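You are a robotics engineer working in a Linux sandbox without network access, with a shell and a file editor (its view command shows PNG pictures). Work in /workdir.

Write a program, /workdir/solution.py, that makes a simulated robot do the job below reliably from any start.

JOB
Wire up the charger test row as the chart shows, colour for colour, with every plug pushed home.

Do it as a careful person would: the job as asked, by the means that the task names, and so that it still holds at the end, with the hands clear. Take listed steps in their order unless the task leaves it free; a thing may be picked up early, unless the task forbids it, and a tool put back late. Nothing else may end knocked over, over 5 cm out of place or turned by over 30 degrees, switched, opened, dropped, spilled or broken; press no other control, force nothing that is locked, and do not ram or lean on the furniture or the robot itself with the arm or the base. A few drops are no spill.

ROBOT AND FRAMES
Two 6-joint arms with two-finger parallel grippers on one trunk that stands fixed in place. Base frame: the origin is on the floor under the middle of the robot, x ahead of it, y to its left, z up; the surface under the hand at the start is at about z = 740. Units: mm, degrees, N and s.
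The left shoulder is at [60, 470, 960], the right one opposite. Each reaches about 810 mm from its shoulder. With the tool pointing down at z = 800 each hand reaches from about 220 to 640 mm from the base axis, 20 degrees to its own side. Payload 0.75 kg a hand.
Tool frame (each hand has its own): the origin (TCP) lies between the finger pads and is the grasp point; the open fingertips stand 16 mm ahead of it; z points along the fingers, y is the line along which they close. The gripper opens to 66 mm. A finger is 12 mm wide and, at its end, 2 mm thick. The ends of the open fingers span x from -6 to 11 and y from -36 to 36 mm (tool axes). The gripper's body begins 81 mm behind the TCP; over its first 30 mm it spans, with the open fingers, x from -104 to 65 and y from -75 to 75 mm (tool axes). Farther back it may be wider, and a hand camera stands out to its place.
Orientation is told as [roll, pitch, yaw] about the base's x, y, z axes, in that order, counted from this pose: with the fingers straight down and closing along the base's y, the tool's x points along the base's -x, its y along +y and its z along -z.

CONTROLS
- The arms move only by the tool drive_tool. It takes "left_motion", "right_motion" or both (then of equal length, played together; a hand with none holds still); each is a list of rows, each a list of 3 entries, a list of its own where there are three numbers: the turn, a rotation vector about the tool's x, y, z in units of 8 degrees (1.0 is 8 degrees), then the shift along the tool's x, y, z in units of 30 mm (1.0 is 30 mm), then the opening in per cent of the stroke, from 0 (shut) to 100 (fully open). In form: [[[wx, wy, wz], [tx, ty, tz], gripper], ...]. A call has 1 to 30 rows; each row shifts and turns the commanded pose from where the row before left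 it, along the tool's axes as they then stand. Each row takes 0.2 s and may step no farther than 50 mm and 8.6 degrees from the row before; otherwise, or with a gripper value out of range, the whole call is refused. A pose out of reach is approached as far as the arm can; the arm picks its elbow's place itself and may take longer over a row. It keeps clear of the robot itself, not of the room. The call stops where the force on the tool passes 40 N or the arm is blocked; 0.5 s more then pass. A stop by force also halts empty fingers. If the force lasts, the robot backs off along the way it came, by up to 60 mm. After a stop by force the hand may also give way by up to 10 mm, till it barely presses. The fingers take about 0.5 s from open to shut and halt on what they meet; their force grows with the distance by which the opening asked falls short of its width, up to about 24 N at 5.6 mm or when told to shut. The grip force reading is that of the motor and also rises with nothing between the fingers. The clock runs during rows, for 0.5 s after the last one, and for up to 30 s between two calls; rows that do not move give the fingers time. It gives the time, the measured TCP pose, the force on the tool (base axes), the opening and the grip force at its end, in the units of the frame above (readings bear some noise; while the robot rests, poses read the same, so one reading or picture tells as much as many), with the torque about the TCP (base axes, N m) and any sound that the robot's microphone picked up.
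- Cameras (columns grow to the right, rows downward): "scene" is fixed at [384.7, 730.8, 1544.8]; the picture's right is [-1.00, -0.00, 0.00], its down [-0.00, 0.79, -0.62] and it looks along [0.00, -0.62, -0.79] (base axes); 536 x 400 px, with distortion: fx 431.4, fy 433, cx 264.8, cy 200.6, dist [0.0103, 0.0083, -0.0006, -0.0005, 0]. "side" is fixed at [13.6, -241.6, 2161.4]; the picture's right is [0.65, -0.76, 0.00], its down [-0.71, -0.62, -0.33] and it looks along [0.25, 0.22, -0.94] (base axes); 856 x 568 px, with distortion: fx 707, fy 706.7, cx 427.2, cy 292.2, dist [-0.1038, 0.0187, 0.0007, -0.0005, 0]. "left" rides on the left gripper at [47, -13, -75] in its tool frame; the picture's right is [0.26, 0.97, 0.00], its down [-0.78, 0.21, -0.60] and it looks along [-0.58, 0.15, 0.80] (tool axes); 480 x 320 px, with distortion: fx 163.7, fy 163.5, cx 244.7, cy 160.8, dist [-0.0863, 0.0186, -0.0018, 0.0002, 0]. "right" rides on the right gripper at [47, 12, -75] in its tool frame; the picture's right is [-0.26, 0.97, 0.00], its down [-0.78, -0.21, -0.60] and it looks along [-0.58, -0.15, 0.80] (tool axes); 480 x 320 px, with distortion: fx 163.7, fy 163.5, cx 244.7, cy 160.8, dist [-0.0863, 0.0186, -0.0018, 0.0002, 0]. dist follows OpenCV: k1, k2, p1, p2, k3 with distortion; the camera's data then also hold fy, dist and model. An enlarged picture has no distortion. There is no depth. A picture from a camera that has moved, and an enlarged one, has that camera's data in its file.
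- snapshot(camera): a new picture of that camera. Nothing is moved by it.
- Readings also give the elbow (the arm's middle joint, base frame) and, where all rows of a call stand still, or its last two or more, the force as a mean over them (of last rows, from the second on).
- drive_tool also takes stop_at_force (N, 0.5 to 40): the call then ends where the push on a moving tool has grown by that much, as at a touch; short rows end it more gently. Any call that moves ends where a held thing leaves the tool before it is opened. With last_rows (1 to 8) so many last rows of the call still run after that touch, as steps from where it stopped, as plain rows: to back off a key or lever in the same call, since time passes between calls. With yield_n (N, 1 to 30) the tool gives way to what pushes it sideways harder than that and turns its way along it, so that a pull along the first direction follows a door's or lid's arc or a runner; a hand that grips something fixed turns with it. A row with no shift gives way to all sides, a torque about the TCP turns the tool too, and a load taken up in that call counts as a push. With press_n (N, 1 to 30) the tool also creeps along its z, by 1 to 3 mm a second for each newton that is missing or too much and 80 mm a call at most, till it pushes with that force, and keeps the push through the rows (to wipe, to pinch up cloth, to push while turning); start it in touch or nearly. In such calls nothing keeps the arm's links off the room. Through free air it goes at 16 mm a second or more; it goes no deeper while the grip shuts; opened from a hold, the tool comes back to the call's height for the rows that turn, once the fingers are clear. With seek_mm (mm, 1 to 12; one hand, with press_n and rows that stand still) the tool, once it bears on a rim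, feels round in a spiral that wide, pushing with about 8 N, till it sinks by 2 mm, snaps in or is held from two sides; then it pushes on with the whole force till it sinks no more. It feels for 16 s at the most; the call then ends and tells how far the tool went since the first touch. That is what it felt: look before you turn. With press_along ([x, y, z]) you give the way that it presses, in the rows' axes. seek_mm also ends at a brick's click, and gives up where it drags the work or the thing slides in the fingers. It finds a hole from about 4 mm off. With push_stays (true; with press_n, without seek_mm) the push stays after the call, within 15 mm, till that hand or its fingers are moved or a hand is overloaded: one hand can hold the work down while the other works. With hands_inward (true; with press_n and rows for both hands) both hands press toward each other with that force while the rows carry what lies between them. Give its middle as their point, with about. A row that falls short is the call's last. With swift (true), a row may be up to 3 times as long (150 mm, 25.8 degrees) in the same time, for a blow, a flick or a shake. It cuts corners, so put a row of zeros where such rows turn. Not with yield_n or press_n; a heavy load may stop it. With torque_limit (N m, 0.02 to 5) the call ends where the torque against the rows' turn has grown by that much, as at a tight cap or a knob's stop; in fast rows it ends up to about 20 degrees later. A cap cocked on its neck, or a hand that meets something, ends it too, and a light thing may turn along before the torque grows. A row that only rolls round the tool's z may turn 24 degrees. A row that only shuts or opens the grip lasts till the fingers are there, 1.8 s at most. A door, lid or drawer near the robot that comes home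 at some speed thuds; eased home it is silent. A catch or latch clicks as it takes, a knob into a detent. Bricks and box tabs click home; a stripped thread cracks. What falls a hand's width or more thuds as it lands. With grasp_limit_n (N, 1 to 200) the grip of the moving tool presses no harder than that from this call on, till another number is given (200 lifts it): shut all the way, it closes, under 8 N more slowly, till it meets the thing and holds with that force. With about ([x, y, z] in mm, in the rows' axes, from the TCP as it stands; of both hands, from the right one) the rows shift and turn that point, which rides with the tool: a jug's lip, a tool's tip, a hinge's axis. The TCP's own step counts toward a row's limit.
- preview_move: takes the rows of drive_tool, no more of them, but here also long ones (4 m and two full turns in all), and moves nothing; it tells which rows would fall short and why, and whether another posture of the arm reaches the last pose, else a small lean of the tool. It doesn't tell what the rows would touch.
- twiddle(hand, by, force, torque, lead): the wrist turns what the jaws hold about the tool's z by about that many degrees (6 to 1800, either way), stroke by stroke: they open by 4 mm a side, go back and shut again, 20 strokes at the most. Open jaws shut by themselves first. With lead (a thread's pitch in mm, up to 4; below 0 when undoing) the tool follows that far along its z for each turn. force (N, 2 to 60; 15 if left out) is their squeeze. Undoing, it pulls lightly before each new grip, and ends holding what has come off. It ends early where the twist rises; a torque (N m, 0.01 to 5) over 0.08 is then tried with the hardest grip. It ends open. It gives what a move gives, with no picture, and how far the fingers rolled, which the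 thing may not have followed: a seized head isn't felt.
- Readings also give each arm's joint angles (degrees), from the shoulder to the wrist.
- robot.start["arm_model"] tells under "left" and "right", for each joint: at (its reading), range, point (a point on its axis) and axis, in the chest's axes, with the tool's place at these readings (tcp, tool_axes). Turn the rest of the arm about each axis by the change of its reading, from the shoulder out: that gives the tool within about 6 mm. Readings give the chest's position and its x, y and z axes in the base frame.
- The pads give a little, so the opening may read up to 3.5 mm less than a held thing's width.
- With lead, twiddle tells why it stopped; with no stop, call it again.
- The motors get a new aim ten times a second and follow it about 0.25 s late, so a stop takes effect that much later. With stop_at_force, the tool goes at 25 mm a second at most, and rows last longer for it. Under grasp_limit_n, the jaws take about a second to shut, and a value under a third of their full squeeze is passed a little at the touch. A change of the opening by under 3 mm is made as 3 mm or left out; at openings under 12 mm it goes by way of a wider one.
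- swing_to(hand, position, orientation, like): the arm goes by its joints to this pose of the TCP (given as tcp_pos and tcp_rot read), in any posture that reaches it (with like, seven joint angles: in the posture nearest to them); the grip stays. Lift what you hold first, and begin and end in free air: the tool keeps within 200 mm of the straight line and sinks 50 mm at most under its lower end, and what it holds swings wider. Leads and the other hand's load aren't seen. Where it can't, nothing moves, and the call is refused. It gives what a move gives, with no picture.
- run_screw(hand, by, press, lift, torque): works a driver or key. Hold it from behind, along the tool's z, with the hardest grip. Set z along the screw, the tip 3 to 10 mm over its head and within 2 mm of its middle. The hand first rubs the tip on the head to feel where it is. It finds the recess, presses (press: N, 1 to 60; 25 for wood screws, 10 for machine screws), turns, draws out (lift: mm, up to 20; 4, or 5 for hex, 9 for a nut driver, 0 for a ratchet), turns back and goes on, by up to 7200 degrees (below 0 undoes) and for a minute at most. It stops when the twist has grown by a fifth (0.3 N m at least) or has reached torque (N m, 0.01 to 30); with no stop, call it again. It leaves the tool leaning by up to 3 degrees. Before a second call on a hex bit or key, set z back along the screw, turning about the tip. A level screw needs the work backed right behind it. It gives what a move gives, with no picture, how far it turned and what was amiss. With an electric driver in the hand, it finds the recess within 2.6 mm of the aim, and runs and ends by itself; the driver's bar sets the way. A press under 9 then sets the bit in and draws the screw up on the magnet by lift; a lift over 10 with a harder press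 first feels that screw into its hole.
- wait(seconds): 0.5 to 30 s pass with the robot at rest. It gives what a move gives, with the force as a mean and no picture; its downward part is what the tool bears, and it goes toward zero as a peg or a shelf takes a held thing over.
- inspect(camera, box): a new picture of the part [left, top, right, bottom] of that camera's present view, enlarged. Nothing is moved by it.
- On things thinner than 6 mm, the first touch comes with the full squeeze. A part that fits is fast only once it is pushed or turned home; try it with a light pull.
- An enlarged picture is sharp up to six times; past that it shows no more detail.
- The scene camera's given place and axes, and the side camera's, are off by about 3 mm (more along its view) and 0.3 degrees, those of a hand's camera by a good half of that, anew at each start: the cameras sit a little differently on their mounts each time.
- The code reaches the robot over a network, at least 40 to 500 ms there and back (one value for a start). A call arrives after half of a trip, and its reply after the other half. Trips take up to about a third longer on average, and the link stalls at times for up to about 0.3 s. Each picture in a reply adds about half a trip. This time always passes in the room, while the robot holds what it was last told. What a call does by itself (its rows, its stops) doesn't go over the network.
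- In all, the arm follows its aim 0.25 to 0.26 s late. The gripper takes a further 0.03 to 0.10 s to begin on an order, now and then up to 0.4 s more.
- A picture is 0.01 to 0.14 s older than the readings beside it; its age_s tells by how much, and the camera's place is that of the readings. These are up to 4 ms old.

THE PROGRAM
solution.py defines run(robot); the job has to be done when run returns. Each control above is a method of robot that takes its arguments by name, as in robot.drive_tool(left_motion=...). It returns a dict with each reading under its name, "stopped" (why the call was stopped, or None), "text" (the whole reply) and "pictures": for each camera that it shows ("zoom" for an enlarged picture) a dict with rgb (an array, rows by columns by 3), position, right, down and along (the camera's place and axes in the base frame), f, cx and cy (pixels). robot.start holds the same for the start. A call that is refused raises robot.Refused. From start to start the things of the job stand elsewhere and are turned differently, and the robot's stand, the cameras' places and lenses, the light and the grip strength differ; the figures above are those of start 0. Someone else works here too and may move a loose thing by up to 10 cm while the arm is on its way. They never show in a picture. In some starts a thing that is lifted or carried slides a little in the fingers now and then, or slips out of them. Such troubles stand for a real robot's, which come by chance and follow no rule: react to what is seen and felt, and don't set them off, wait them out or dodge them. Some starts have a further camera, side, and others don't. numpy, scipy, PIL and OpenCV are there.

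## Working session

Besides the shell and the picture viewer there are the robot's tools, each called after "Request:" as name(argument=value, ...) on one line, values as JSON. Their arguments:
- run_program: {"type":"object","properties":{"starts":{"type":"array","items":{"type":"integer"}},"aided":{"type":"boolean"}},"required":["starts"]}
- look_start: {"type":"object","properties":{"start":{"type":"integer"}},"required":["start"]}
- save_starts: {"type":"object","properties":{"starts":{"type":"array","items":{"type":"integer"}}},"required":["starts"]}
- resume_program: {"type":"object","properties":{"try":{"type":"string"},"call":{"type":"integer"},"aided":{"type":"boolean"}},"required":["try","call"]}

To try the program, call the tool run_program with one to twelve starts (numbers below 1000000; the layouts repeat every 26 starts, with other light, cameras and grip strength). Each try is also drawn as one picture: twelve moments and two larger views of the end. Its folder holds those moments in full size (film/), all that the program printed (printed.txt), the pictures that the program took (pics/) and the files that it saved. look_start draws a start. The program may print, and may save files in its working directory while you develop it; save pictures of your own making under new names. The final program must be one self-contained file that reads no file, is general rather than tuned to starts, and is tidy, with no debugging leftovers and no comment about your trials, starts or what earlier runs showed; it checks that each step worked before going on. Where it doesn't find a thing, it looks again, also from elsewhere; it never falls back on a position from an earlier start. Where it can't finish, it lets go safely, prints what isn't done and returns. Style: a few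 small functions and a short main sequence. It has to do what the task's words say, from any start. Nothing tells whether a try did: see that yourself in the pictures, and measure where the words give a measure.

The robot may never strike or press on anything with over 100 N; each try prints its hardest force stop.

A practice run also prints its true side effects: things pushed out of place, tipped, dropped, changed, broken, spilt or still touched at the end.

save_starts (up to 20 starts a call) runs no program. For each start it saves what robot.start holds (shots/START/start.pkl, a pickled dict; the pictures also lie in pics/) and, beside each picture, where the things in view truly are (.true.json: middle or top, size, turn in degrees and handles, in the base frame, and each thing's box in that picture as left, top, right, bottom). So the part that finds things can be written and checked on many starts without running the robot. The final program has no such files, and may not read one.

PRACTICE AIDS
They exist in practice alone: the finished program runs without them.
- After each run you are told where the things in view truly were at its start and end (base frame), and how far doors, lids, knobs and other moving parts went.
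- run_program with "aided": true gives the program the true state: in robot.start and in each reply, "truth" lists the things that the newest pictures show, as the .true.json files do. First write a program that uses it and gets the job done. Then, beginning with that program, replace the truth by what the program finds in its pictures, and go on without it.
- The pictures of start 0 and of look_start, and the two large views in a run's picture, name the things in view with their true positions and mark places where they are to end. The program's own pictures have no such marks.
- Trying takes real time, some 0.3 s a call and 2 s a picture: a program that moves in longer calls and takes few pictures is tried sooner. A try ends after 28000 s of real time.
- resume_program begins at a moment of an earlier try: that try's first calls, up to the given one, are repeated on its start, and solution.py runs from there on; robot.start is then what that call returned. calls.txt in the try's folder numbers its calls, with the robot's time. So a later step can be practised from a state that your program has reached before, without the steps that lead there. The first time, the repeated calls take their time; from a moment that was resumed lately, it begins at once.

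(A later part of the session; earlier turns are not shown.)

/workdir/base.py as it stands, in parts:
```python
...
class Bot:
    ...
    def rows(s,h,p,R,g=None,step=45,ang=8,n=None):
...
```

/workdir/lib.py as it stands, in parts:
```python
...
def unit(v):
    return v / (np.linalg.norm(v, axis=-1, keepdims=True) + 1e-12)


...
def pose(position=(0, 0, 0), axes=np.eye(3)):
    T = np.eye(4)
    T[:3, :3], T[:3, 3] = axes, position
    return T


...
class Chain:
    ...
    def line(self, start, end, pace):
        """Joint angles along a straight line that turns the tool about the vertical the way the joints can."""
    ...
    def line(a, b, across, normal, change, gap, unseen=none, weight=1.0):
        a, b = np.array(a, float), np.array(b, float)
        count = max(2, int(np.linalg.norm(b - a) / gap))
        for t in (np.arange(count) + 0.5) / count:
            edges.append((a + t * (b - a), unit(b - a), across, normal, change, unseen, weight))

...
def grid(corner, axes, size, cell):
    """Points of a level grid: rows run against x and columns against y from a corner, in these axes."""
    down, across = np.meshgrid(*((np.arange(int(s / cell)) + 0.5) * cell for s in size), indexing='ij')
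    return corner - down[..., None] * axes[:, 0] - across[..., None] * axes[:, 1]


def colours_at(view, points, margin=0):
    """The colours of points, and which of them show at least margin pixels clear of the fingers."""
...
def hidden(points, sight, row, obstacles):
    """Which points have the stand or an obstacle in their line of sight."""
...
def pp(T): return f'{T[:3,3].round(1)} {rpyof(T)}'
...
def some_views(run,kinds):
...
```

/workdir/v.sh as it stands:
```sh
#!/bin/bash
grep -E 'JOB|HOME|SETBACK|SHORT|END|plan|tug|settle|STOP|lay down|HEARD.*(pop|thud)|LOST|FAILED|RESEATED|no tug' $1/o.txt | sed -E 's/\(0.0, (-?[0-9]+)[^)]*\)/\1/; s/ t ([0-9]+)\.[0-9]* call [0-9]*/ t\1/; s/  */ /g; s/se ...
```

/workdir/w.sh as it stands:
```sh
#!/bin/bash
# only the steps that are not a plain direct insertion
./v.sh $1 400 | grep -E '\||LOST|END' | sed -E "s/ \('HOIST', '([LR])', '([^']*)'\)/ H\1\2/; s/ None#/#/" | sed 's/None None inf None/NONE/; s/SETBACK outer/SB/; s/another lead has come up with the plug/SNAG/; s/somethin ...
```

Request:
run_program(starts=[20,21,22,23,24,25,11,58,78,79,80,81])

```text
start 20: the program ran to its end; ended at 2386 s after 1542 calls; force stops 5, the hardest at 40 N; side effects: none; picture: runs/034_start20/film.png
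truly, at the start (base frame, mm): red lead middle [491.0, 114.0, 743.0]; red plug middle [532.0, 272.0, 746.0], turned -15.0 degrees; red plug middle [450.0, -44.0, 746.0], turned 165.0 degrees; yellow lead middle [335.0, -321.0, 743.0]; yellow plug middle [331.0, -153.0, 746.0], turned 4.0 degrees; yellow plug middle [322.0, -488.0, 746.0], turned 172.0 degrees; green lead middle [375.0, -251.0, 742.0]; green plug middle [348.0, 63.0, 746.0], turned 5.0 degrees; green plug middle [403.0, -565.0, 746.0], turned -175.0 degrees; black lead middle [413.0, -26.0, 743.0]; black plug middle [444.0, 170.0, 746.0], turned -9.0 degrees; black plug middle [393.0, -223.0, 746.0], turned 179.0 degrees; blue lead middle [289.0, -45.0, 742.0]; blue plug middle [312.0, 269.0, 746.0], turned -4.0 degrees; blue plug middle [267.0, -360.0, 746.0], turned 176.0 degrees; white lead middle [365.0, 80.0, 743.0]
truly, at the end (base frame, mm): red lead middle [463.0, 168.0, 759.0]; red plug middle [552.0, 219.0, 770.0], turned -96.0 degrees; red plug middle [539.0, 94.0, 774.0], turned -95.0 degrees; yellow lead middle [443.0, -13.0, 762.0]; yellow plug middle [519.0, -97.0, 770.0], turned -96.0 degrees; yellow plug middle [535.0, 55.0, 774.0], turned -96.0 degrees; green lead middle [385.0, -190.0, 754.0]; green plug middle [486.0, -414.0, 770.0], turned -96.0 degrees; green plug middle [531.0, 16.0, 774.0], turned -98.0 degrees; black lead middle [423.0, -109.0, 757.0]; black plug middle [506.0, -223.0, 774.0], turned -97.0 degrees; black plug middle [526.0, -25.0, 774.0], turned -95.0 degrees; blue lead middle [402.0, -40.0, 763.0]; blue plug middle [546.0, 165.0, 808.0], turned -94.0 degrees; blue plug middle [501.0, -263.0, 775.0], turned -97.0 degrees; white lead middle [425.0, -215.0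, 773.0]

start 21: the program ran to its end; ended at 2220 s after 1405 calls; force stops 4, the hardest at 40 N; side effects: none; picture: runs/034_start21/film.png
truly, at the start (base frame, mm): red lead middle [456.0, 270.0, 743.0]; red plug middle [462.0, 434.0, 746.0], turned -2.0 degrees; red plug middle [450.0, 107.0, 746.0], turned 175.0 degrees; yellow lead middle [315.0, -208.0, 743.0]; yellow plug middle [325.0, -40.0, 746.0], turned -4.0 degrees; yellow plug middle [304.0, -376.0, 746.0], turned 176.0 degrees; green lead middle [257.0, -51.0, 742.0]; green plug middle [265.0, 264.0, 746.0], turned -1.0 degrees; green plug middle [249.0, -367.0, 746.0], turned 179.0 degrees; black lead middle [425.0, 50.0, 743.0]; black plug middle [446.0, 247.0, 746.0], turned -8.0 degrees; black plug middle [404.0, -148.0, 746.0], turned 174.0 degrees; blue lead middle [219.0, 27.0, 742.0]; blue plug middle [247.0, 341.0, 746.0], turned -5.0 degrees; blue plug middle [192.0, -287.0, 746.0], turned 175.0 degrees; white lead middle [306.0, 240.0, 743.0]
truly, at the end (base frame, mm): red lead middle [413.0, 319.0, 756.0]; red plug middle [489.0, 245.0, 773.0], turned -96.0 degrees; red plug middle [502.0, 369.0, 770.0], turned -96.0 degrees; yellow lead middle [394.0, 137.0, 757.0]; yellow plug middle [469.0, 53.0, 770.0], turned -96.0 degrees; yellow plug middle [485.0, 204.0, 773.0], turned -95.0 degrees; green lead middle [336.0, -36.0, 751.0]; green plug middle [481.0, 165.0, 774.0], turned -97.0 degrees; green plug middle [436.0, -263.0, 770.0], turned -97.0 degrees; black lead middle [374.0, 38.0, 756.0]; black plug middle [456.0, -74.0, 774.0], turned -96.0 degrees; black plug middle [477.0, 125.0, 774.0], turned -96.0 degrees; blue lead middle [355.0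, 117.0, 762.0]; blue plug middle [451.0, -113.0, 775.0], turned -97.0 degrees; blue plug middle [496.0, 315.0, 808.0], turned -95.0 degrees; white lead middle [376.0, -66.0, 772.0]

start 22: the program ran to its end; ended at 6028 s after 3606 calls; force stops 19, the hardest at 40 N; side effects: test green lead a on the floor; test blue lead a on the floor; picture: runs/034_start22/film.png
truly, at the start (base frame, mm): red lead middle [542.0, 280.0, 743.0]; red plug middle [546.0, 443.0, 746.0], turned -2.0 degrees; red plug middle [537.0, 117.0, 746.0], turned 178.0 degrees; yellow lead middle [416.0, -151.0, 745.0]; yellow plug middle [423.0, 16.0, 747.0], turned 3.0 degrees; yellow plug middle [407.0, -319.0, 746.0], turned 178.0 degrees; green lead middle [452.0, 107.0, 746.0]; green plug middle [499.0, 418.0, 746.0], turned -10.0 degrees; green plug middle [408.0, -202.0, 747.0], turned 165.0 degrees; black lead middle [451.0, 39.0, 744.0]; black plug middle [508.0, 227.0, 746.0], turned -23.0 degrees; black plug middle [402.0, -153.0, 748.0], turned 164.0 degrees; blue lead middle [431.0, 187.0, 743.0]; blue plug middle [410.0, 501.0, 746.0], turned 4.0 degrees; blue plug middle [460.0, -124.0, 746.0], turned 179.0 degrees; white lead middle [437.0, 266.0, 744.0]
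truly, at the end (base frame, mm): red lead middle [513.0, 369.0, 757.0]; red plug middle [589.0, 295.0, 774.0], turned -97.0 degrees; red plug middle [602.0, 419.0, 770.0], turned -97.0 degrees; yellow lead middle [492.0, 173.0, 763.0]; yellow plug middle [585.0, 254.0, 774.0], turned -94.0 degrees; green lead middle [424.0, 63.0, 15.0]; green plug middle [390.0, 245.0, 6.0], turned -114.0 degrees; green plug middle [201.0, 27.0, 53.0], turned -164.0 degrees; black lead middle [473.0, 89.0, 757.0]; black plug middle [576.0, 175.0, 774.0], turned -96.0 degrees; black plug middle [555.0, -22.0, 774.0], turned -100.0 degrees; blue lead middle [307.0, -126.0, 13.0]; blue plug middle [443.0, 24.0, 6.0], turned -19.0 degrees; blue plug middle [222.0, 35.0, 52.0], turned 16.0 degrees; white lead middle [490.0, -9.0, 777.0]; white plug middle [547.0, -103.0, 774.0], turned -96.0 degrees
Not done: 2 plug(s) of the green lead are not home.
Not done: 2 plug(s) of the blue lead are not home.

start 23: the program ran to its end; ended at 2321 s after 1468 calls; force stops 1, the hardest at 40 N; side effects: none; picture: runs/034_start23/film.png
truly, at the start (base frame, mm): red lead middle [511.0, 122.0, 743.0]; red plug middle [535.0, 284.0, 746.0], turned -8.0 degrees; red plug middle [487.0, -39.0, 746.0], turned 172.0 degrees; yellow lead middle [433.0, -348.0, 743.0]; yellow plug middle [488.0, -189.0, 746.0], turned -19.0 degrees; yellow plug middle [378.0, -507.0, 746.0], turned 161.0 degrees; green lead middle [360.0, -108.0, 742.0]; green plug middle [416.0, 201.0, 746.0], turned -9.0 degrees; green plug middle [309.0, -419.0, 746.0], turned 170.0 degrees; black lead middle [366.0, 50.0, 744.0]; black plug middle [358.0, 248.0, 746.0], turned 4.0 degrees;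 black plug middle [362.0, -149.0, 746.0], turned 176.0 degrees; blue lead middle [288.0, 72.0, 742.0]; blue plug middle [305.0, 387.0, 746.0], turned -3.0 degrees; blue plug middle [271.0, -243.0, 746.0], turned 177.0 degrees; white lead middle [398.0, 208.0, 743.0]
truly, at the end (base frame, mm): red lead middle [463.0, 218.0, 758.0]; red plug middle [552.0, 269.0, 769.0], turned -96.0 degrees; red plug middle [539.0, 144.0, 774.0], turned -96.0 degrees; yellow lead middle [444.0, 38.0, 755.0]; yellow plug middle [519.0, -47.0, 770.0], turned -97.0 degrees; yellow plug middle [535.0, 104.0, 774.0], turned -95.0 degrees; green lead middle [422.0, -118.0, 757.0]; green plug middle [486.0, -364.0, 770.0], turned 84.0 degrees; green plug middle [530.0, 65.0, 775.0], turned -97.0 degrees; black lead middle [422.0, -68.0, 755.0]; black plug middle [506.0, -174.0, 774.0], turned -96.0 degrees; black plug middle [527.0, 25.0, 774.0], turned -95.0 degrees; blue lead middle [403.0, 10.0, 761.0]; blue plug middle [546.0, 215.0, 808.0], turned -96.0 degrees; blue plug middle [501.0, -213.0, 774.0], turned -97.0 degrees; white lead middle [425.0, -166.0, 771.0]

start 24: the program ran to its end; ended at 2465 s after 1641 calls; force stops 6, the hardest at 40 N; side effects: none; picture: runs/034_start24/film.png
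truly, at the start (base frame, mm): red lead middle [484.0, 160.0, 743.0]; red plug middle [513.0, 321.0, 746.0], turned -8.0 degrees; red plug middle [452.0, 1.0, 746.0], turned 169.0 degrees; yellow lead middle [342.0, -262.0, 743.0]; yellow plug middle [345.0, -94.0, 746.0], turned -1.0 degrees; yellow plug middle [339.0, -430.0, 746.0], turned 179.0 degrees; green lead middle [303.0, -147.0, 743.0]; green plug middle [316.0, 167.0, 747.0], turned 0.0 degrees; green plug middle [289.0, -462.0, 746.0], turned 178.0 degrees; black lead middle [453.0, -82.0, 743.0]; black plug middle [503.0, 110.0, 746.0], turned -13.0 degrees; black plug middle [405.0, -274.0, 746.0], turned 166.0 degrees; blue lead middle [315.0, 72.0, 743.0]; blue plug middle [377.0, 380.0, 746.0], turned -11.0 degrees; blue plug middle [258.0, -234.0, 746.0], turned 178.0 degrees; white lead middle [430.0, 254.0, 743.0]
truly, at the end (base frame, mm): red lead middle [463.0, 219.0, 757.0]; red plug middle [539.0, 145.0, 774.0], turned -96.0 degrees; red plug middle [552.0, 269.0, 769.0], turned -95.0 degrees; yellow lead middle [443.0, 38.0, 761.0]; yellow plug middle [519.0, -47.0, 769.0], turned -96.0 degrees; yellow plug middle [535.0, 105.0, 774.0], turned -96.0 degrees; green lead middle [385.0, -135.0, 753.0]; green plug middle [531.0, 65.0, 774.0], turned -95.0 degrees; green plug middle [486.0, -363.0, 770.0], turned -97.0 degrees; black lead middle [423.0, -63.0, 756.0]; black plug middle [506.0, -173.0, 774.0], turned -97.0 degrees; black plug middle [527.0, 25.0, 774.0], turned -95.0 degrees; blue lead middle [404.0, 12.0, 761.0]; blue plug middle [546.0, 215.0, 808.0], turned -96.0 degrees; blue plug middle [501.0, -213.0, 774.0], turned -97.0 degrees; white lead middle [426.0, -166.0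, 773.0]

start 25: the program ran to its end; ended at 2769 s after 1423 calls; force stops 3, the hardest at 40 N; side effects: none; picture: runs/034_start25/film.png
truly, at the start (base frame, mm): red lead middle [471.0, 219.0, 744.0]; red plug middle [486.0, 381.0, 746.0], turned 0.0 degrees; red plug middle [430.0, 62.0, 746.0], turned 160.0 degrees; yellow lead middle [365.0, -228.0, 743.0]; yellow plug middle [367.0, -60.0, 746.0], turned 0.0 degrees; yellow plug middle [364.0, -396.0, 746.0], turned 179.0 degrees; green lead middle [332.0, 6.0, 742.0]; green plug middle [352.0, 321.0, 746.0], turned -3.0 degrees; green plug middle [313.0, -309.0, 746.0], turned 177.0 degrees; black lead middle [501.0, 6.0, 743.0]; black plug middle [523.0, 203.0, 746.0], turned -7.0 degrees; black plug middle [473.0, -190.0, 746.0], turned 172.0 degrees; blue lead middle [267.0, 38.0, 742.0]; blue plug middle [304.0, 351.0, 746.0], turned -7.0 degrees; blue plug middle [229.0, -275.0, 746.0], turned 173.0 degrees; white lead middle [460.0, 130.0, 743.0]
truly, at the end (base frame, mm): red lead middle [461.0, 260.0, 757.0]; red plug middle [539.0, 195.0, 773.0], turned -97.0 degrees; red plug middle [552.0, 318.0, 770.0], turned -93.0 degrees; yellow lead middle [443.0, 89.0, 762.0]; yellow plug middle [519.0, 4.0, 770.0], turned -98.0 degrees; yellow plug middle [535.0, 155.0, 774.0], turned -95.0 degrees; green lead middle [384.0, -86.0, 753.0]; green plug middle [531.0, 115.0, 775.0], turned -95.0 degrees; green plug middle [486.0, -313.0, 770.0], turned -97.0 degrees; black lead middle [422.0, -12.0, 757.0]; black plug middle [506.0, -123.0, 774.0], turned -97.0 degrees; black plug middle [527.0, 75.0, 774.0], turned -96.0 degrees; blue lead middle [403.0, 66.0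, 761.0]; blue plug middle [546.0, 266.0, 808.0], turned -96.0 degrees; blue plug middle [501.0, -163.0, 774.0], turned -97.0 degrees; white lead middle [429.0, -113.0, 768.0]

start 11: the program ran to its end; ended at 4573 s after 2829 calls; force stops 11, the hardest at 40 N; side effects: none; picture: runs/034_start11/film.png
truly, at the start (base frame, mm): red lead middle [475.0, 325.0, 744.0]; red plug middle [519.0, 482.0, 746.0], turned -16.0 degrees; red plug middle [424.0, 171.0, 747.0], turned 159.0 degrees; yellow lead middle [326.0, -187.0, 743.0]; yellow plug middle [323.0, -19.0, 746.0], turned 1.0 degrees; yellow plug middle [329.0, -355.0, 746.0], turned -179.0 degrees; green lead middle [310.0, 2.0, 742.0]; green plug middle [370.0, 312.0, 746.0], turned -11.0 degrees; green plug middle [250.0, -308.0, 746.0], turned 169.0 degrees; black lead middle [358.0, -14.0, 743.0]; black plug middle [369.0, 185.0, 746.0], turned -3.0 degrees; black plug middle [347.0, -212.0, 746.0], turned 177.0 degrees; blue lead middle [225.0, 46.0, 742.0]; blue plug middle [268.0, 359.0, 746.0], turned -8.0 degrees; blue plug middle [182.0, -266.0, 746.0], turned 172.0 degrees; white lead middle [441.0, 228.0, 743.0]
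truly, at the end (base frame, mm): red lead middle [412.0, 319.0, 760.0]; red plug middle [489.0, 245.0, 774.0], turned -96.0 degrees; red plug middle [502.0, 368.0, 770.0], turned -95.0 degrees; yellow lead middle [393.0, 138.0, 758.0]; yellow plug middle [468.0, 54.0, 770.0], turned -99.0 degrees; yellow plug middle [485.0, 204.0, 774.0], turned -94.0 degrees; green lead middle [336.0, -29.0, 751.0]; green plug middle [436.0, -263.0, 770.0], turned -99.0 degrees; green plug middle [481.0, 165.0, 774.0], turned -95.0 degrees; black lead middle [373.0, 32.0, 755.0]; black plug middle [456.0, -73.0, 774.0], turned -99.0 degrees; black plug middle [476.0, 125.0, 774.0], turned -94.0 degrees; blue lead middle [355.0, 115.0, 759.0]; blue plug middle [451.0, -113.0, 774.0], turned -97.0 degrees; blue plug middle [496.0, 315.0, 807.0], turned -96.0 degrees; white lead middle [408.0, -103.0, 806.0]

start 58: the program ran to its end; ended at 8514 s after 4256 calls; force stops 25, the hardest at 40 N; side effects: none; picture: runs/034_start58/film.png
truly, at the start (base frame, mm): red lead middle [477.0, 196.0, 743.0]; red plug middle [524.0, 350.0, 746.0], turned -10.0 degrees; red plug middle [386.0, 65.0, 746.0], turned 133.0 degrees; yellow lead middle [391.0, -219.0, 744.0]; yellow plug middle [458.0, -65.0, 749.0], turned -26.0 degrees; yellow plug middle [338.0, -378.0, 746.0], turned 165.0 degrees; green lead middle [287.0, -46.0, 742.0]; green plug middle [319.0, 268.0, 746.0], turned -6.0 degrees; green plug middle [256.0, -360.0, 746.0], turned 174.0 degrees; black lead middle [447.0, -79.0, 743.0]; black plug middle [447.0, 119.0, 750.0], turned 5.0 degrees; black plug middle [429.0, -276.0, 746.0], turned 172.0 degrees; blue lead middle [230.0, -144.0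, 742.0]; blue plug middle [263.0, 170.0, 746.0], turned -6.0 degrees; blue plug middle [198.0, -457.0, 746.0], turned 174.0 degrees; white lead middle [406.0, 113.0, 743.0]
truly, at the end (base frame, mm): red lead middle [411.0, 151.0, 770.0]; red plug middle [502.0, 219.0, 770.0], turned -95.0 degrees; red plug middle [489.0, 94.0, 774.0], turned -95.0 degrees; yellow lead middle [395.0, -11.0, 756.0]; yellow plug middle [469.0, -97.0, 770.0], turned -97.0 degrees; yellow plug middle [485.0, 55.0, 774.0], turned -96.0 degrees; green lead middle [339.0, -182.0, 750.0]; green plug middle [436.0, -413.0, 770.0], turned -97.0 degrees; green plug middle [481.0, 15.0, 774.0], turned -95.0 degrees; black lead middle [375.0, -108.0, 758.0]; black plug middle [476.0, -24.0, 774.0], turned -112.0 degrees; black plug middle [456.0, -223.0, 774.0], turned -140.0 degrees; blue lead middle [186.0, 17.0, 432.0]; blue plug middle [180.0, 16.0, 752.0], turned 81.0 degrees; blue plug middle [180.0, 20.0, 113.0], turned -105.0 degrees; white lead middle [387.0, -237.0, 770.0]
Not done: 2 plug(s) of the blue lead are not home.

start 78: the program ran to its end; ended at 2697 s after 1445 calls; force stops 4, the hardest at 40 N; side effects: none; picture: runs/034_start78/film.png
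truly, at the start (base frame, mm): red lead middle [474.0, 213.0, 743.0]; red plug middle [488.0, 375.0, 746.0], turned -5.0 degrees; red plug middle [459.0, 50.0, 746.0], turned 175.0 degrees; yellow lead middle [306.0, -99.0, 743.0]; yellow plug middle [274.0, 66.0, 746.0], turned 13.0 degrees; yellow plug middle [325.0, -266.0, 746.0], turned -176.0 degrees; green lead middle [345.0, -122.0, 742.0]; green plug middle [332.0, 194.0, 746.0], turned 2.0 degrees; green plug middle [358.0, -437.0, 746.0], turned -178.0 degrees; black lead middle [440.0, -62.0, 743.0]; black plug middle [418.0, 134.0, 746.0], turned 5.0 degrees; black plug middle [493.0, -252.0, 746.0], turned -157.0 degrees; blue lead middle [303.0, 128.0, 742.0]; blue plug middle [340.0, 442.0, 746.0], turned -7.0 degrees; blue plug middle [267.0, -185.0, 746.0], turned 173.0 degrees; white lead middle [355.0, 158.0, 744.0]
truly, at the end (base frame, mm): red lead middle [463.0, 269.0, 757.0]; red plug middle [539.0, 195.0, 773.0], turned -96.0 degrees; red plug middle [551.0, 319.0, 770.0], turned -96.0 degrees; yellow lead middle [444.0, 88.0, 759.0]; yellow plug middle [519.0, 3.0, 770.0], turned -96.0 degrees; yellow plug middle [535.0, 155.0, 774.0], turned -96.0 degrees; green lead middle [386.0, -85.0, 751.0]; green plug middle [531.0, 115.0, 774.0], turned -95.0 degrees; green plug middle [486.0, -314.0, 770.0], turned -97.0 degrees; black lead middle [423.0, -14.0, 756.0]; black plug middle [506.0, -123.0, 774.0], turned -97.0 degrees; black plug middle [527.0, 75.0, 774.0], turned -96.0 degrees; blue lead middle [404.0, 67.0, 761.0]; blue plug middle [501.0, -163.0, 774.0], turned -96.0 degrees; blue plug middle [547.0, 265.0, 808.0], turned -96.0 degrees; white lead middle [448.0, -126.0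, 775.0]

start 79: the program ran to its end; ended at 2210 s after 1460 calls; force stops 0; side effects: none; picture: runs/034_start79/film.png
truly, at the start (base frame, mm): red lead middle [395.0, 173.0, 743.0]; red plug middle [397.0, 336.0, 746.0], turned 3.0 degrees; red plug middle [384.0, 9.0, 746.0], turned 176.0 degrees; yellow lead middle [303.0, -255.0, 743.0]; yellow plug middle [324.0, -88.0, 746.0], turned -13.0 degrees; yellow plug middle [288.0, -423.0, 746.0], turned 174.0 degrees; green lead middle [268.0, -107.0, 742.0]; green plug middle [281.0, 208.0, 746.0], turned -2.0 degrees; green plug middle [256.0, -423.0, 746.0], turned 178.0 degrees; black lead middle [355.0, 34.0, 743.0]; black plug middle [361.0, 231.0, 747.0], turned 6.0 degrees; black plug middle [344.0, -164.0, 746.0], turned 179.0 degrees; blue lead middle [320.0, 33.0, 742.0]; blue plug middle [318.0, 349.0, 746.0], turned 0.0 degrees; blue plug middle [323.0, -282.0, 746.0], turned -180.0 degrees; white lead middle [387.0, 244.0, 743.0]
truly, at the end (base frame, mm): red lead middle [413.0, 269.0, 757.0]; red plug middle [489.0, 195.0, 774.0], turned -96.0 degrees; red plug middle [502.0, 319.0, 769.0], turned -96.0 degrees; yellow lead middle [395.0, 86.0, 756.0]; yellow plug middle [469.0, 3.0, 770.0], turned -96.0 degrees; yellow plug middle [485.0, 155.0, 774.0], turned -95.0 degrees; green lead middle [334.0, -89.0, 753.0]; green plug middle [481.0, 115.0, 775.0], turned -95.0 degrees; green plug middle [436.0, -313.0, 770.0], turned -97.0 degrees; black lead middle [373.0, -14.0, 756.0]; black plug middle [456.0, -124.0, 774.0], turned -96.0 degrees; black plug middle [477.0, 75.0, 774.0], turned -95.0 degrees; blue lead middle [355.0, 67.0, 762.0]; blue plug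 middle [451.0, -163.0, 774.0], turned -96.0 degrees; blue plug middle [496.0, 265.0, 808.0], turned -96.0 degrees; white lead middle [404.0, -94.0, 782.0]

start 80: the program ran to its end; ended at 3835 s after 2072 calls; force stops 1, the hardest at 40 N; side effects: none; picture: runs/034_start80/film.png
truly, at the start (base frame, mm): red lead middle [425.0, 189.0, 743.0]; red plug middle [472.0, 345.0, 746.0], turned -16.0 degrees; red plug middle [386.0, 31.0, 746.0], turned 169.0 degrees; yellow lead middle [260.0, -217.0, 743.0]; yellow plug middle [330.0, -64.0, 746.0], turned -25.0 degrees; yellow plug middle [190.0, -369.0, 746.0], turned 155.0 degrees; green lead middle [371.0, -4.0, 742.0]; green plug middle [419.0, 308.0, 746.0], turned -8.0 degrees; green plug middle [334.0, -318.0, 746.0], turned 172.0 degrees; black lead middle [347.0, -25.0, 743.0]; black plug middle [360.0, 173.0, 746.0], turned -4.0 degrees; black plug middle [334.0, -224.0, 746.0], turned 176.0 degrees; blue lead middle [247.0, 103.0, 742.0]; blue plug middle [282.0, 417.0, 746.0], turned -7.0 degrees; blue plug middle [212.0, -210.0, 746.0], turned 174.0 degrees; white lead middle [315.0, 165.0, 743.0]
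truly, at the end (base frame, mm): red lead middle [412.0, 270.0, 763.0]; red plug middle [502.0, 319.0, 771.0], turned -96.0 degrees; red plug middle [489.0, 195.0, 775.0], turned -97.0 degrees; yellow lead middle [394.0, 88.0, 759.0]; yellow plug middle [469.0, 2.0, 770.0], turned -96.0 degrees; yellow plug middle [485.0, 155.0, 774.0], turned -95.0 degrees; green lead middle [402.0, -130.0, 766.0]; green plug middle [436.0, -313.0, 770.0], turned 83.0 degrees; green plug middle [481.0, 115.0, 774.0], turned -94.0 degrees; black lead middle [372.0, -14.0, 757.0]; black plug middle [456.0, -123.0, 774.0], turned -97.0 degrees; black plug middle [476.0, 75.0, 774.0], turned -95.0 degrees; blue lead middle [353.0, 65.0, 760.0]; blue plug middle [497.0, 265.0, 808.0], turned -96.0 degrees; blue plug middle [451.0, -163.0, 773.0], turned -97.0 degrees; white lead middle [378.0, -112.0, 771.0]

start 81: the program ran to its end; ended at 3063 s after 1819 calls; force stops 12, the hardest at 40 N; side effects: none; picture: runs/034_start81/film.png
truly, at the start (base frame, mm): red lead middle [480.0, 178.0, 743.0]; red plug middle [458.0, 340.0, 746.0], turned 8.0 degrees; red plug middle [501.0, 17.0, 746.0], turned -172.0 degrees; yellow lead middle [353.0, -262.0, 743.0]; yellow plug middle [364.0, -94.0, 746.0], turned -4.0 degrees; yellow plug middle [343.0, -430.0, 746.0], turned 176.0 degrees; green lead middle [336.0, -100.0, 743.0]; green plug middle [367.0, 212.0, 746.0], turned -5.0 degrees; green plug middle [303.0, -412.0, 746.0], turned 175.0 degrees; black lead middle [432.0, -47.0, 743.0]; black plug middle [415.0, 151.0, 746.0], turned 6.0 degrees; black plug middle [452.0, -244.0, 746.0], turned -172.0 degrees; blue lead middle [340.0, 11.0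, 745.0]; blue plug middle [354.0, 324.0, 746.0], turned -3.0 degrees; blue plug middle [319.0, -302.0, 750.0], turned 174.0 degrees; white lead middle [391.0, 166.0, 743.0]
truly, at the end (base frame, mm): red lead middle [463.0, 219.0, 761.0]; red plug middle [539.0, 145.0, 775.0], turned -96.0 degrees; red plug middle [552.0, 269.0, 770.0], turned -96.0 degrees; yellow lead middle [444.0, 38.0, 757.0]; yellow plug middle [519.0, -47.0, 770.0], turned -96.0 degrees; yellow plug middle [535.0, 105.0, 774.0], turned -96.0 degrees; green lead middle [420.0, -129.0, 760.0]; green plug middle [531.0, 65.0, 774.0], turned -95.0 degrees; green plug middle [486.0, -363.0, 770.0], turned -98.0 degrees; black lead middle [422.0, -65.0, 756.0]; black plug middle [506.0, -174.0, 774.0], turned -96.0 degrees; black plug middle [527.0, 25.0, 774.0], turned -95.0 degrees; blue lead middle [408.0, 13.0, 765.0]; blue plug middle [546.0, 215.0, 808.0], turned 85.0 degrees; blue plug middle [501.0, -213.0, 775.0], turned 83.0 degrees; white lead middle [426.0, -159.0, 782.0]
```

```bash
cd /workdir; grep -h END runs/034*/o.txt | cut -c1-150; grep -c FORCED runs/034*/o.txt | tr '\n' ' '; grep -h FORCED runs/034*/o.txt | sort | uniq -c; ./w.sh runs/034_start22 200 | head -75
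```

```text
END 14 {} real 2754.454387664795
END 14 {} real 1482.712323665619
END 14 {} real 1292.763729095459
END 10 {'green': [(0.0, 139.5, 33.9), (0.0, -292.0, 29.9)], 'blue': [(0.0, 292.0, 68.0), (0.0, -139.5, 33.9)]} real 4518.528529882431
END 14 {} real 1384.2531263828278
END 14 {} real 1533.72612118721
END 14 {} real 1516.0008399486542
END 12 {'blue': [(0.0, 292.0, 68.0), (0.0, -139.5, 33.9)]} real 3776.905026435852
END 14 {} real 1518.481279373169
END 14 {} real 1367.1288740634918
END 14 {} real 2092.607988357544
END 14 {} real 1844.9261429309845
runs/034_start11/o.txt:2 runs/034_start20/o.txt:2 runs/034_start21/o.txt:2 runs/034_start22/o.txt:1 runs/034_start23/o.txt:2 runs/034_start24/o.txt:2 runs/034_start25/o.txt:2 runs/034_start58/o.txt:1 runs/034_start78/o.txt:2 runs/034_start79/o.txt:2 runs/034_start80/o.txt:2 runs/034_start81/o.txt:2      12 FORCED False
     10 FORCED True
red 346 [-84 466 70]#0 t152|ins L r 7|HOME
yellow 27 [-149 -76 100] HL[-75 -42 -90]#0 t252|stg L r -5 cl 15 23|tug [-140 -333 -90] R 0 by [-103 -60 0]
yellow 179 [-210 -465 -80] HR[-240 122 90]#0 t346|stg R|lay [-220 0 60] tw -0|SB the hand is held back
yellow 27 [-222 -3 60] HL[-75 -42 -90]#1 t463|ins L|F|HOME
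orange -219 [-93 -395 -100] HR[-60 -159 90]#0 t652|ins R|F|F|F|F|F|HOME
orange -346 [-75 -454 -50]#0 t889|ins R|F|HOME
black 99 [-93 85 70] HL[-60 276 60]#0 t1005|ins L|POP|F||lay [-100 -20 0]
LOST yellow 179 -2
LOST yellow 27 False
yellow 179 [-15 178 4]#2 t1077|stg L cl 11 0|F|F|F|F|RESEATED
black -99 [-263 -117 -80]#0 t1334|ins L|F|HOME
white -179 [-156 349 90] HL[-179 -281 -80]#0 t1438|stg L|lay [-180 -180 -60]
white -179 [-13 -179 0] HR[-96 -499 -60]#2 t1641|ins R|POP|F|F|HOME
white -27 False#0 t1775|tug [-285 -224 18] R 0 by [77 -20 0]|F|
white -27 False#1 t1858|SB out of reach|tug [-189 -206 18] R 1 by [96 25 0]
white -27 [-296 -219 -160]#2 t1962|turn R 4 r -89 cl 3 1|lay [-160 -220 -60] tw 58
white -27 [-144 -380 -80]#3 t2028|stg R r -14|lay [-140 -100 0]
white -27 [-155 -114 -50]#4 t2083|turn R 4 r 89|SB UNDER
white -27 [-153 -126 -50]#5 t2115|turn R 4 r 89|lay [-160 -220 -60] tw -57
white -27 [-156 -209 -20]#6 t2181|turn R 6 r 62|lay [-200 -260 -60] tw -38
white -179 [-13 -179 0] HR[-96 -499 -60]#3 t2249|ins R|POP|HOME
LOST black -99 -1
black -99 [-14 -98 -4]#1 t2366|stg L r -7 cl 12 0|RESEATED
white -27 [-257 -243 -90]#8 t2411|ins L r 6 cl 14 9|tug [-260 -186 -90] R 0 by [135 36 0]
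white -27 [-144 -203 -40]#9 t2458|turn R 4 r 51|lay [-180 -240 -60] tw -24
white -27 [-173 -245 -60]#10 t2519|ins L r 43|settle -20|F|F|F|HOME
green -292 [-120 281 70] HL[-240 -321 -90]#0 t2679|stg L cl 1 11|tug [-141 219 66] L 0 by [-0 -80 0]
green 139 [-263 -345 -120] HR[-242 132 100]#0 t2773|stg R|lay [-240 20 60] tw 3|thud, THUD|THUD|THUD
green 139 False#1 t2889|no tug
green 139 False#2 t2956|SB out of reach|no tug
green 139 False#3 t3031|SB out of reach|no tug
green 139 False#4 t3100|SB out of reach|no tug
green 139 False#5 t3174|SB out of reach|no tug
green 139 False#6 t3251|SB out of reach|no tug
green 139 False#7 t3326|SB out of reach|no tug
blue 292 False#0 t3403|SB out of reach|no tug
blue 292 False#1 t3474|SB out of reach|no tug
blue 292 False#2 t3557|SB out of reach|no tug
blue 292 False#3 t3632|SB out of reach|no tug
blue 292 False#4 t3701|SB out of reach|no tug
blue 292 False#5 t3783|SB out of reach|no tug
blue 292 False#6 t3861|SB out of reach|no tug
blue 292 False#7 t3936|SB out of reach|no tug
blue 292 False#8 t4016|SB out of reach|no tug
blue 292 False#9 t4090|SB out of reach|no tug
blue 292 False#10 t4174|SB out of reach|no tug
green 139 False#8 t4248|SB out of reach|no tug
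green 139 False#9 t4323|SB out of reach|no tug
green 139 False#10 t4394|no tug
green 139 False#11 t4456|SB out of reach|no tug
green 139 False#12 t4538|SB out of reach|no tug
blue 292 False#11 t4613|no tug
blue 292 False#12 t4685|SB out of reach|no tug
blue 292 False#13 t4754|SB out of reach|no tug
blue 292 False#14 t4833|SB out of reach|no tug
blue 292 False#15 t4904|no tug
green 139 False#13 t4976|SB out of reach|no tug
green 139 False#14 t5055|SB out of reach|no tug
green 139 False#15 t5127|SB out of reach|no tug
green 139 False#16 t5195|SB out of reach|no tug
green 139 False#17 t5278|SB out of reach|no tug
blue 292 False#16 t5349|no tug
blue 292 False#17 t5412|SB out of reach|no tug
blue 292 False#18 t5492|SB out of reach|no tug
blue 292 False#19 t5571|SB out of reach|no tug
blue 292 False#20 t5646|SB out of reach|no tug
green 139 False#18 t5708|SB out of reach|no tug
green 139 False#19 t5782|SB out of reach|no tug
green 139 False#20 t5863|SB out of reach|no tug
green 139 False#21 t5940|SB out of reach|no tug
green 139 False#22 t6005|no tug
END 10 {'green': [139, (0, -292, 29)], 'blue': [(0, 292, 68), (0, -139, 33)]} real 4518
```

View /workdir/runs/034_start22/film.png

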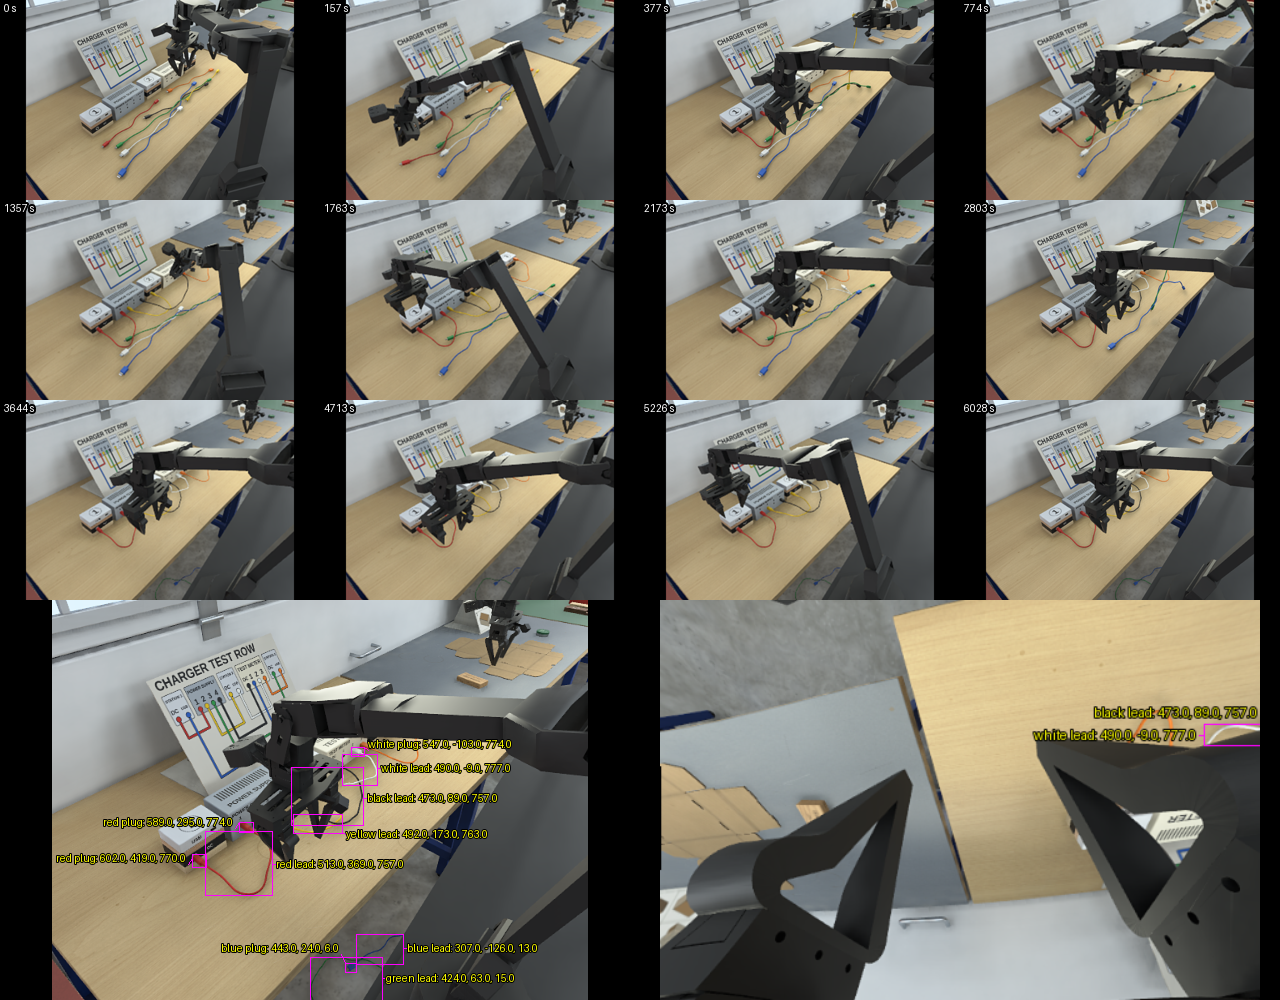

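```bash
cd /workdir && cat > e1.py <<'E'
from lib import *
import glob
ims=[]
for run in sys.argv[1:]:
    Vs=[]
    for V in some_views(run,('survey',)):
        Vs.append(V)
        if len(Vs)>=14: break
    row=Vs[0].rec['row']; P=grid(np.array([0,760,0.]),np.eye(3),(420,1520),2.0); acc=np.zeros(P.shape); n=np.zeros(P.shape[:2])
    for V in Vs:
        rgb,seen=colours_at(V,P,4); s=unit(V.pose[:3,3]-P); seen[seen]=~hidden(P[seen],s[seen],row,[]); acc[seen]=rgb[seen]
    im=np.clip(acc[...,::-1],0,255).astype(np.uint8).copy()
    for x in (-200,-250,-300,-350): cv2.line(im,(0,int(-x/2)),(12,int(-x/2)),(0,0,255),1); cv2.line(im,(374,int(-x/2)),(386,int(-x/2)),(0,0,255),1); cv2.line(im,(748,int(-x/2)),(760,int(-x/2)),(0,0,255),1)
    cv2.putText(im,run[-7:]+' '+pp(row),(3,14),0,0.5,(255,255,255),1); ims.append(im)
while len(ims)%2: ims.append(ims[0]*0)
cv2.imwrite('m.png',np.vstack([np.hstack(ims[i:i+2]) for i in range(0,len(ims),2)]))
E
python3 e1.py runs/034_start{22,58,20,21,23,25,78,79}; python3 - <<'E'
import pickle,numpy as np
r=pickle.load(open('/workdir/rows.pkl','rb'))
for s in sorted(r): print(s,np.round(np.mean([k[1] for k in r[s]],0)).astype(int),round(np.mean([k[2] for k in r[s]]),1),end=' | ')
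E
```

```text
0 [531 -28 740] -6.0 | 1 [480 -25 740] -6.0 | 2 [484 -27 740] -6.0 | 3 [529 -74 740] -6.0 | 4 [530 -78 740] -6.0 | 5 [535  69 740] -6.0 | 6 [ 481 -123  740] -6.0 | 7 [532  31 740] -6.0 | 8 [527 -76 740] -6.0 | 9 [534  72 740] -6.0 | 10 [481  66 740] -6.0 | 11 [476  24 740] -6.0 | 12 [579 -37 740] -6.0 | 13 [525 -83 740] -6.0 | 14 [580  75 740] -6.0 | 15 [478 -69 740] -6.0 | 16 [ 482 -129  740] -6.0 | 17 [524 -76 740] -6.0 | 18 [479 -26 740] -6.0 | 19 [528 -74 740] -6.0 | 20 [ 528 -120  740] -6.0 | 21 [480  20 740] -6.0 | 22 [578  74 740] -6.0 | 23 [528 -78 740] -6.0 | 24 [528 -69 740] -6.0 | 25 [526 -23 740] -6.0 | 
```

View /workdir/m.png

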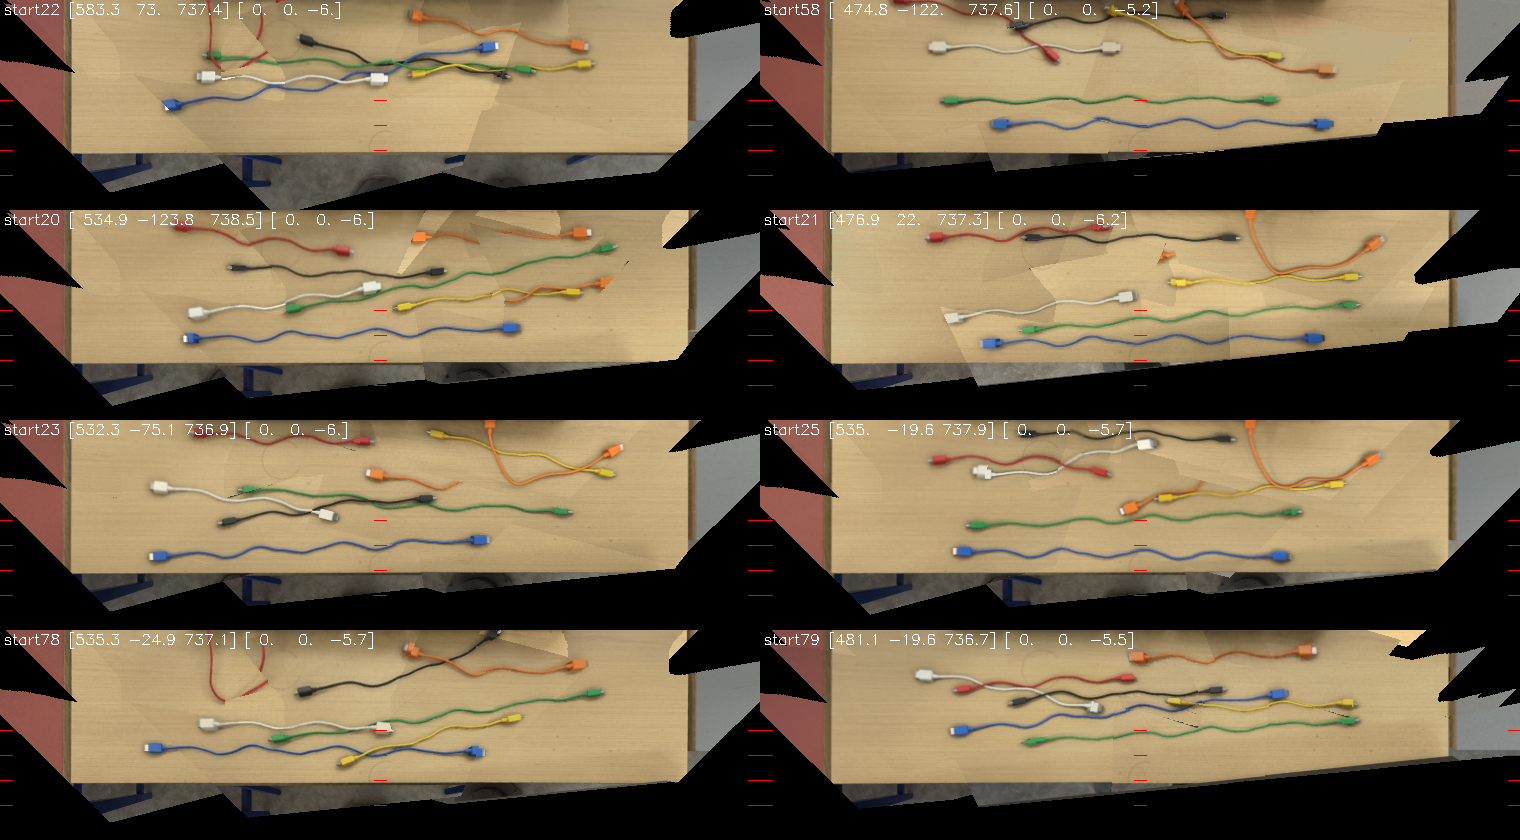

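```bash
cd /workdir && sed -n '/^JOB green (0.0, 139.5.*try 0/,/^JOB green.*try 1/p' runs/034_start22/o.txt | grep -vE '^    (g|l )' | cut -c1-140 | head -40; ./w.sh runs/034_start58 200 | grep -v 'no tug' | head -60
```

```text
JOB green (0.0, 139.5, 33.9) [-263.2 -345.8    6. ] [   0.    0. -120.] ('HOIST', 'right', '[-242.9  132.1    6. ] [  0.   0. 100.]') try 0 
  sight green [-265.4 -346.5    4.1] [  -3.     2.  -120.7] 49 0.96 merit 30.1 under -2.5
    [d344]
  plan stage right 0.7 (20, -12) lies -3.0 clutter 0 0
  sight green [-265.9 -347.2    4.5] [  -0.7    1.  -120.3] 49 1.0 merit 33.4 under -1.7
    [d345]
  lowered [-0.3  -0.19  1.06] [1.15 0.98 0.45]
  held green [-3.7  0.5 16.6] [177.  -19.4 179.5] 18 0.9 merit 10.4 open 10.8 moved [  2.41   0.63   1.46 -14.11  -0.15   0.63]
    [d346]
  hoisted [-215.6 -163.1  652. ] [ -1.2 -74.6  19.6] [ 3.2 18.2 12.8]
    [f347]
  hoisted [-237.7  119.5  107.5] [  2.5 -41.6  80.4] [ -9.4 -16.7   7.7]
    [f348]
  lay down [-240.    20.     7.5] [-0.  0. 60.] twist 3.1393253385593596
  HEARD thud, thud right 2822.1
  lowered [-0.21 -0.69  1.08] [-0.66 -0.14  1.  ]
  HEARD thud right 2827.4
  HEARD thud right 2829.3
  lagging [ 1.29  4.35 20.97]
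    [d349]
  look [-63.75 378.75   6.  ] left
    [d350]
  look [-252.75  378.75    6.  ] left
    [d351]
  look [-63.75  36.75   6.  ] left
    [d352]
  look [-302.25 -171.75    6.  ] left
    [d353]
  look [ -63.75 -335.25    6.  ] right
    [d354]
  look [-302.25 -411.75    6.  ] right
    [d355]
  look [ -3.75 119.25   6.  ] left
    [d356]
  look [-186.75  119.25    6.  ] left
    [d357]
  look [-297.75  200.25    6.  ] left
    [d358]
  look [-141.75 -242.25    6.  ] right
    [d359]
yellow 179 [-111 -264 -100] HR[-60 277 80]#0 t601|ins R|SB SNAG
yellow 179 [-111 -265 -100] HR[-75 242 90]#1 t721|ins R|tug [-105 -200 78] R 0 by [-20 77 0]
black 99 [-39 241 90] HL[-217 423 100]#0 t1085|stg L r -15|lay [-160 360 60]
black 99 [-150 201 90]#1 t1395|ins R|settle -0|F|F|F|FAILED|lay [-100 120 0]
black 99 [-100 123 40]#2 t1619|ins L cl 3 0|F|POP|F|F|F|F|F|F|F|HOME
LOST red 219 -2
red 219 [-15 220 1]#1 t1862|ins L cl 1 0|F|F|RESEATED
white -179 [-96 413 90] HL[-165 -126 -90]#0 t1958|stg L|lay [-160 60 -60]
white -27 [-152 371 60]#0 t2085|stg L cl 0 2|lay [-160 260 60]
white -27 [-159 263 40]#1 t2200|stg L cl 0 4|lay [-160 60 -60]
white -27 [-119 5 90]#2 t2389|turn R 3 r -85|lay [-120 -120 0] tw 53
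white -27 [-127 -83 40]#3 t2440|turn R 4 r -61|lay [-100 -140 0] tw 27
white -27 [-98 -137 0]#4 t2491|ins R r -48|settle 1|HOME
green 139 [-198 -255 -90] HR[-57 252 80]#0 t2732|stg R cl 0 1|lay [-160 200 90]
blue -139 [-248 277 90] HL[-228 -153 -100]#0 t3198|stg L cl 0 3|THUD|STOP L the||
blue 292 [-129 -294 -90] HR[-56 273 80]#0 t3341|stg R cl 13 12|tug [-126 -192 -78] R 0 by [0 120 0]|F|
blue 292 [-128 -294 -90] HR[-56 293 80]#1 t3370|stg R cl 12 10|tug [-132 -150 84] R 0 by [0 120 0]
blue 292 [-159 -173 -110] HR[-56 273 80]#2 t3457|stg R cl 7 7|thud, THUD|STOP L the||
blue -139 [-183 -168 -30]#1 t3604|stg R r 59 cl 0 7|lay [-120 -100 0] tw -87
blue -139 [-176 -126 -10]#2 t3731|turn R 1 r -50 cl 0 7|lay [-140 -100 0]
blue -139 [-177 -101 -10]#3 t3838|turn R 4 r -64 cl 0 6|lay [-140 -100 0] tw 30
blue -139 [-176 -96 0]#4 t3974|ins R r -43 cl 0 7|SETBACK no way to the socket with this hold|lay [-100 -40 30] tw 89
blue -139 [-178 -42 0]#5 t4105|turn R 4 r -51 cl 0 11|tug [-257 -56 12] R 0 by [0 100 0]
blue 292 [-191 44 10]#3 t4215|stg L r -42 cl 0 2|lay [-180 120 0]
LOST yellow 179 -1
LOST black 99 -2
black 99 [-15 100 -1]#3 t8401|ins L r -10|F|F|F|F|F|F|F|F|RESEATED
yellow 179 [-14 180 0]#3 t8443|ins L r 20 cl 9 7|F|F|F|RESEATED
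END 12 {'blue': [292, (0, -139, 33)]} real 3776
```

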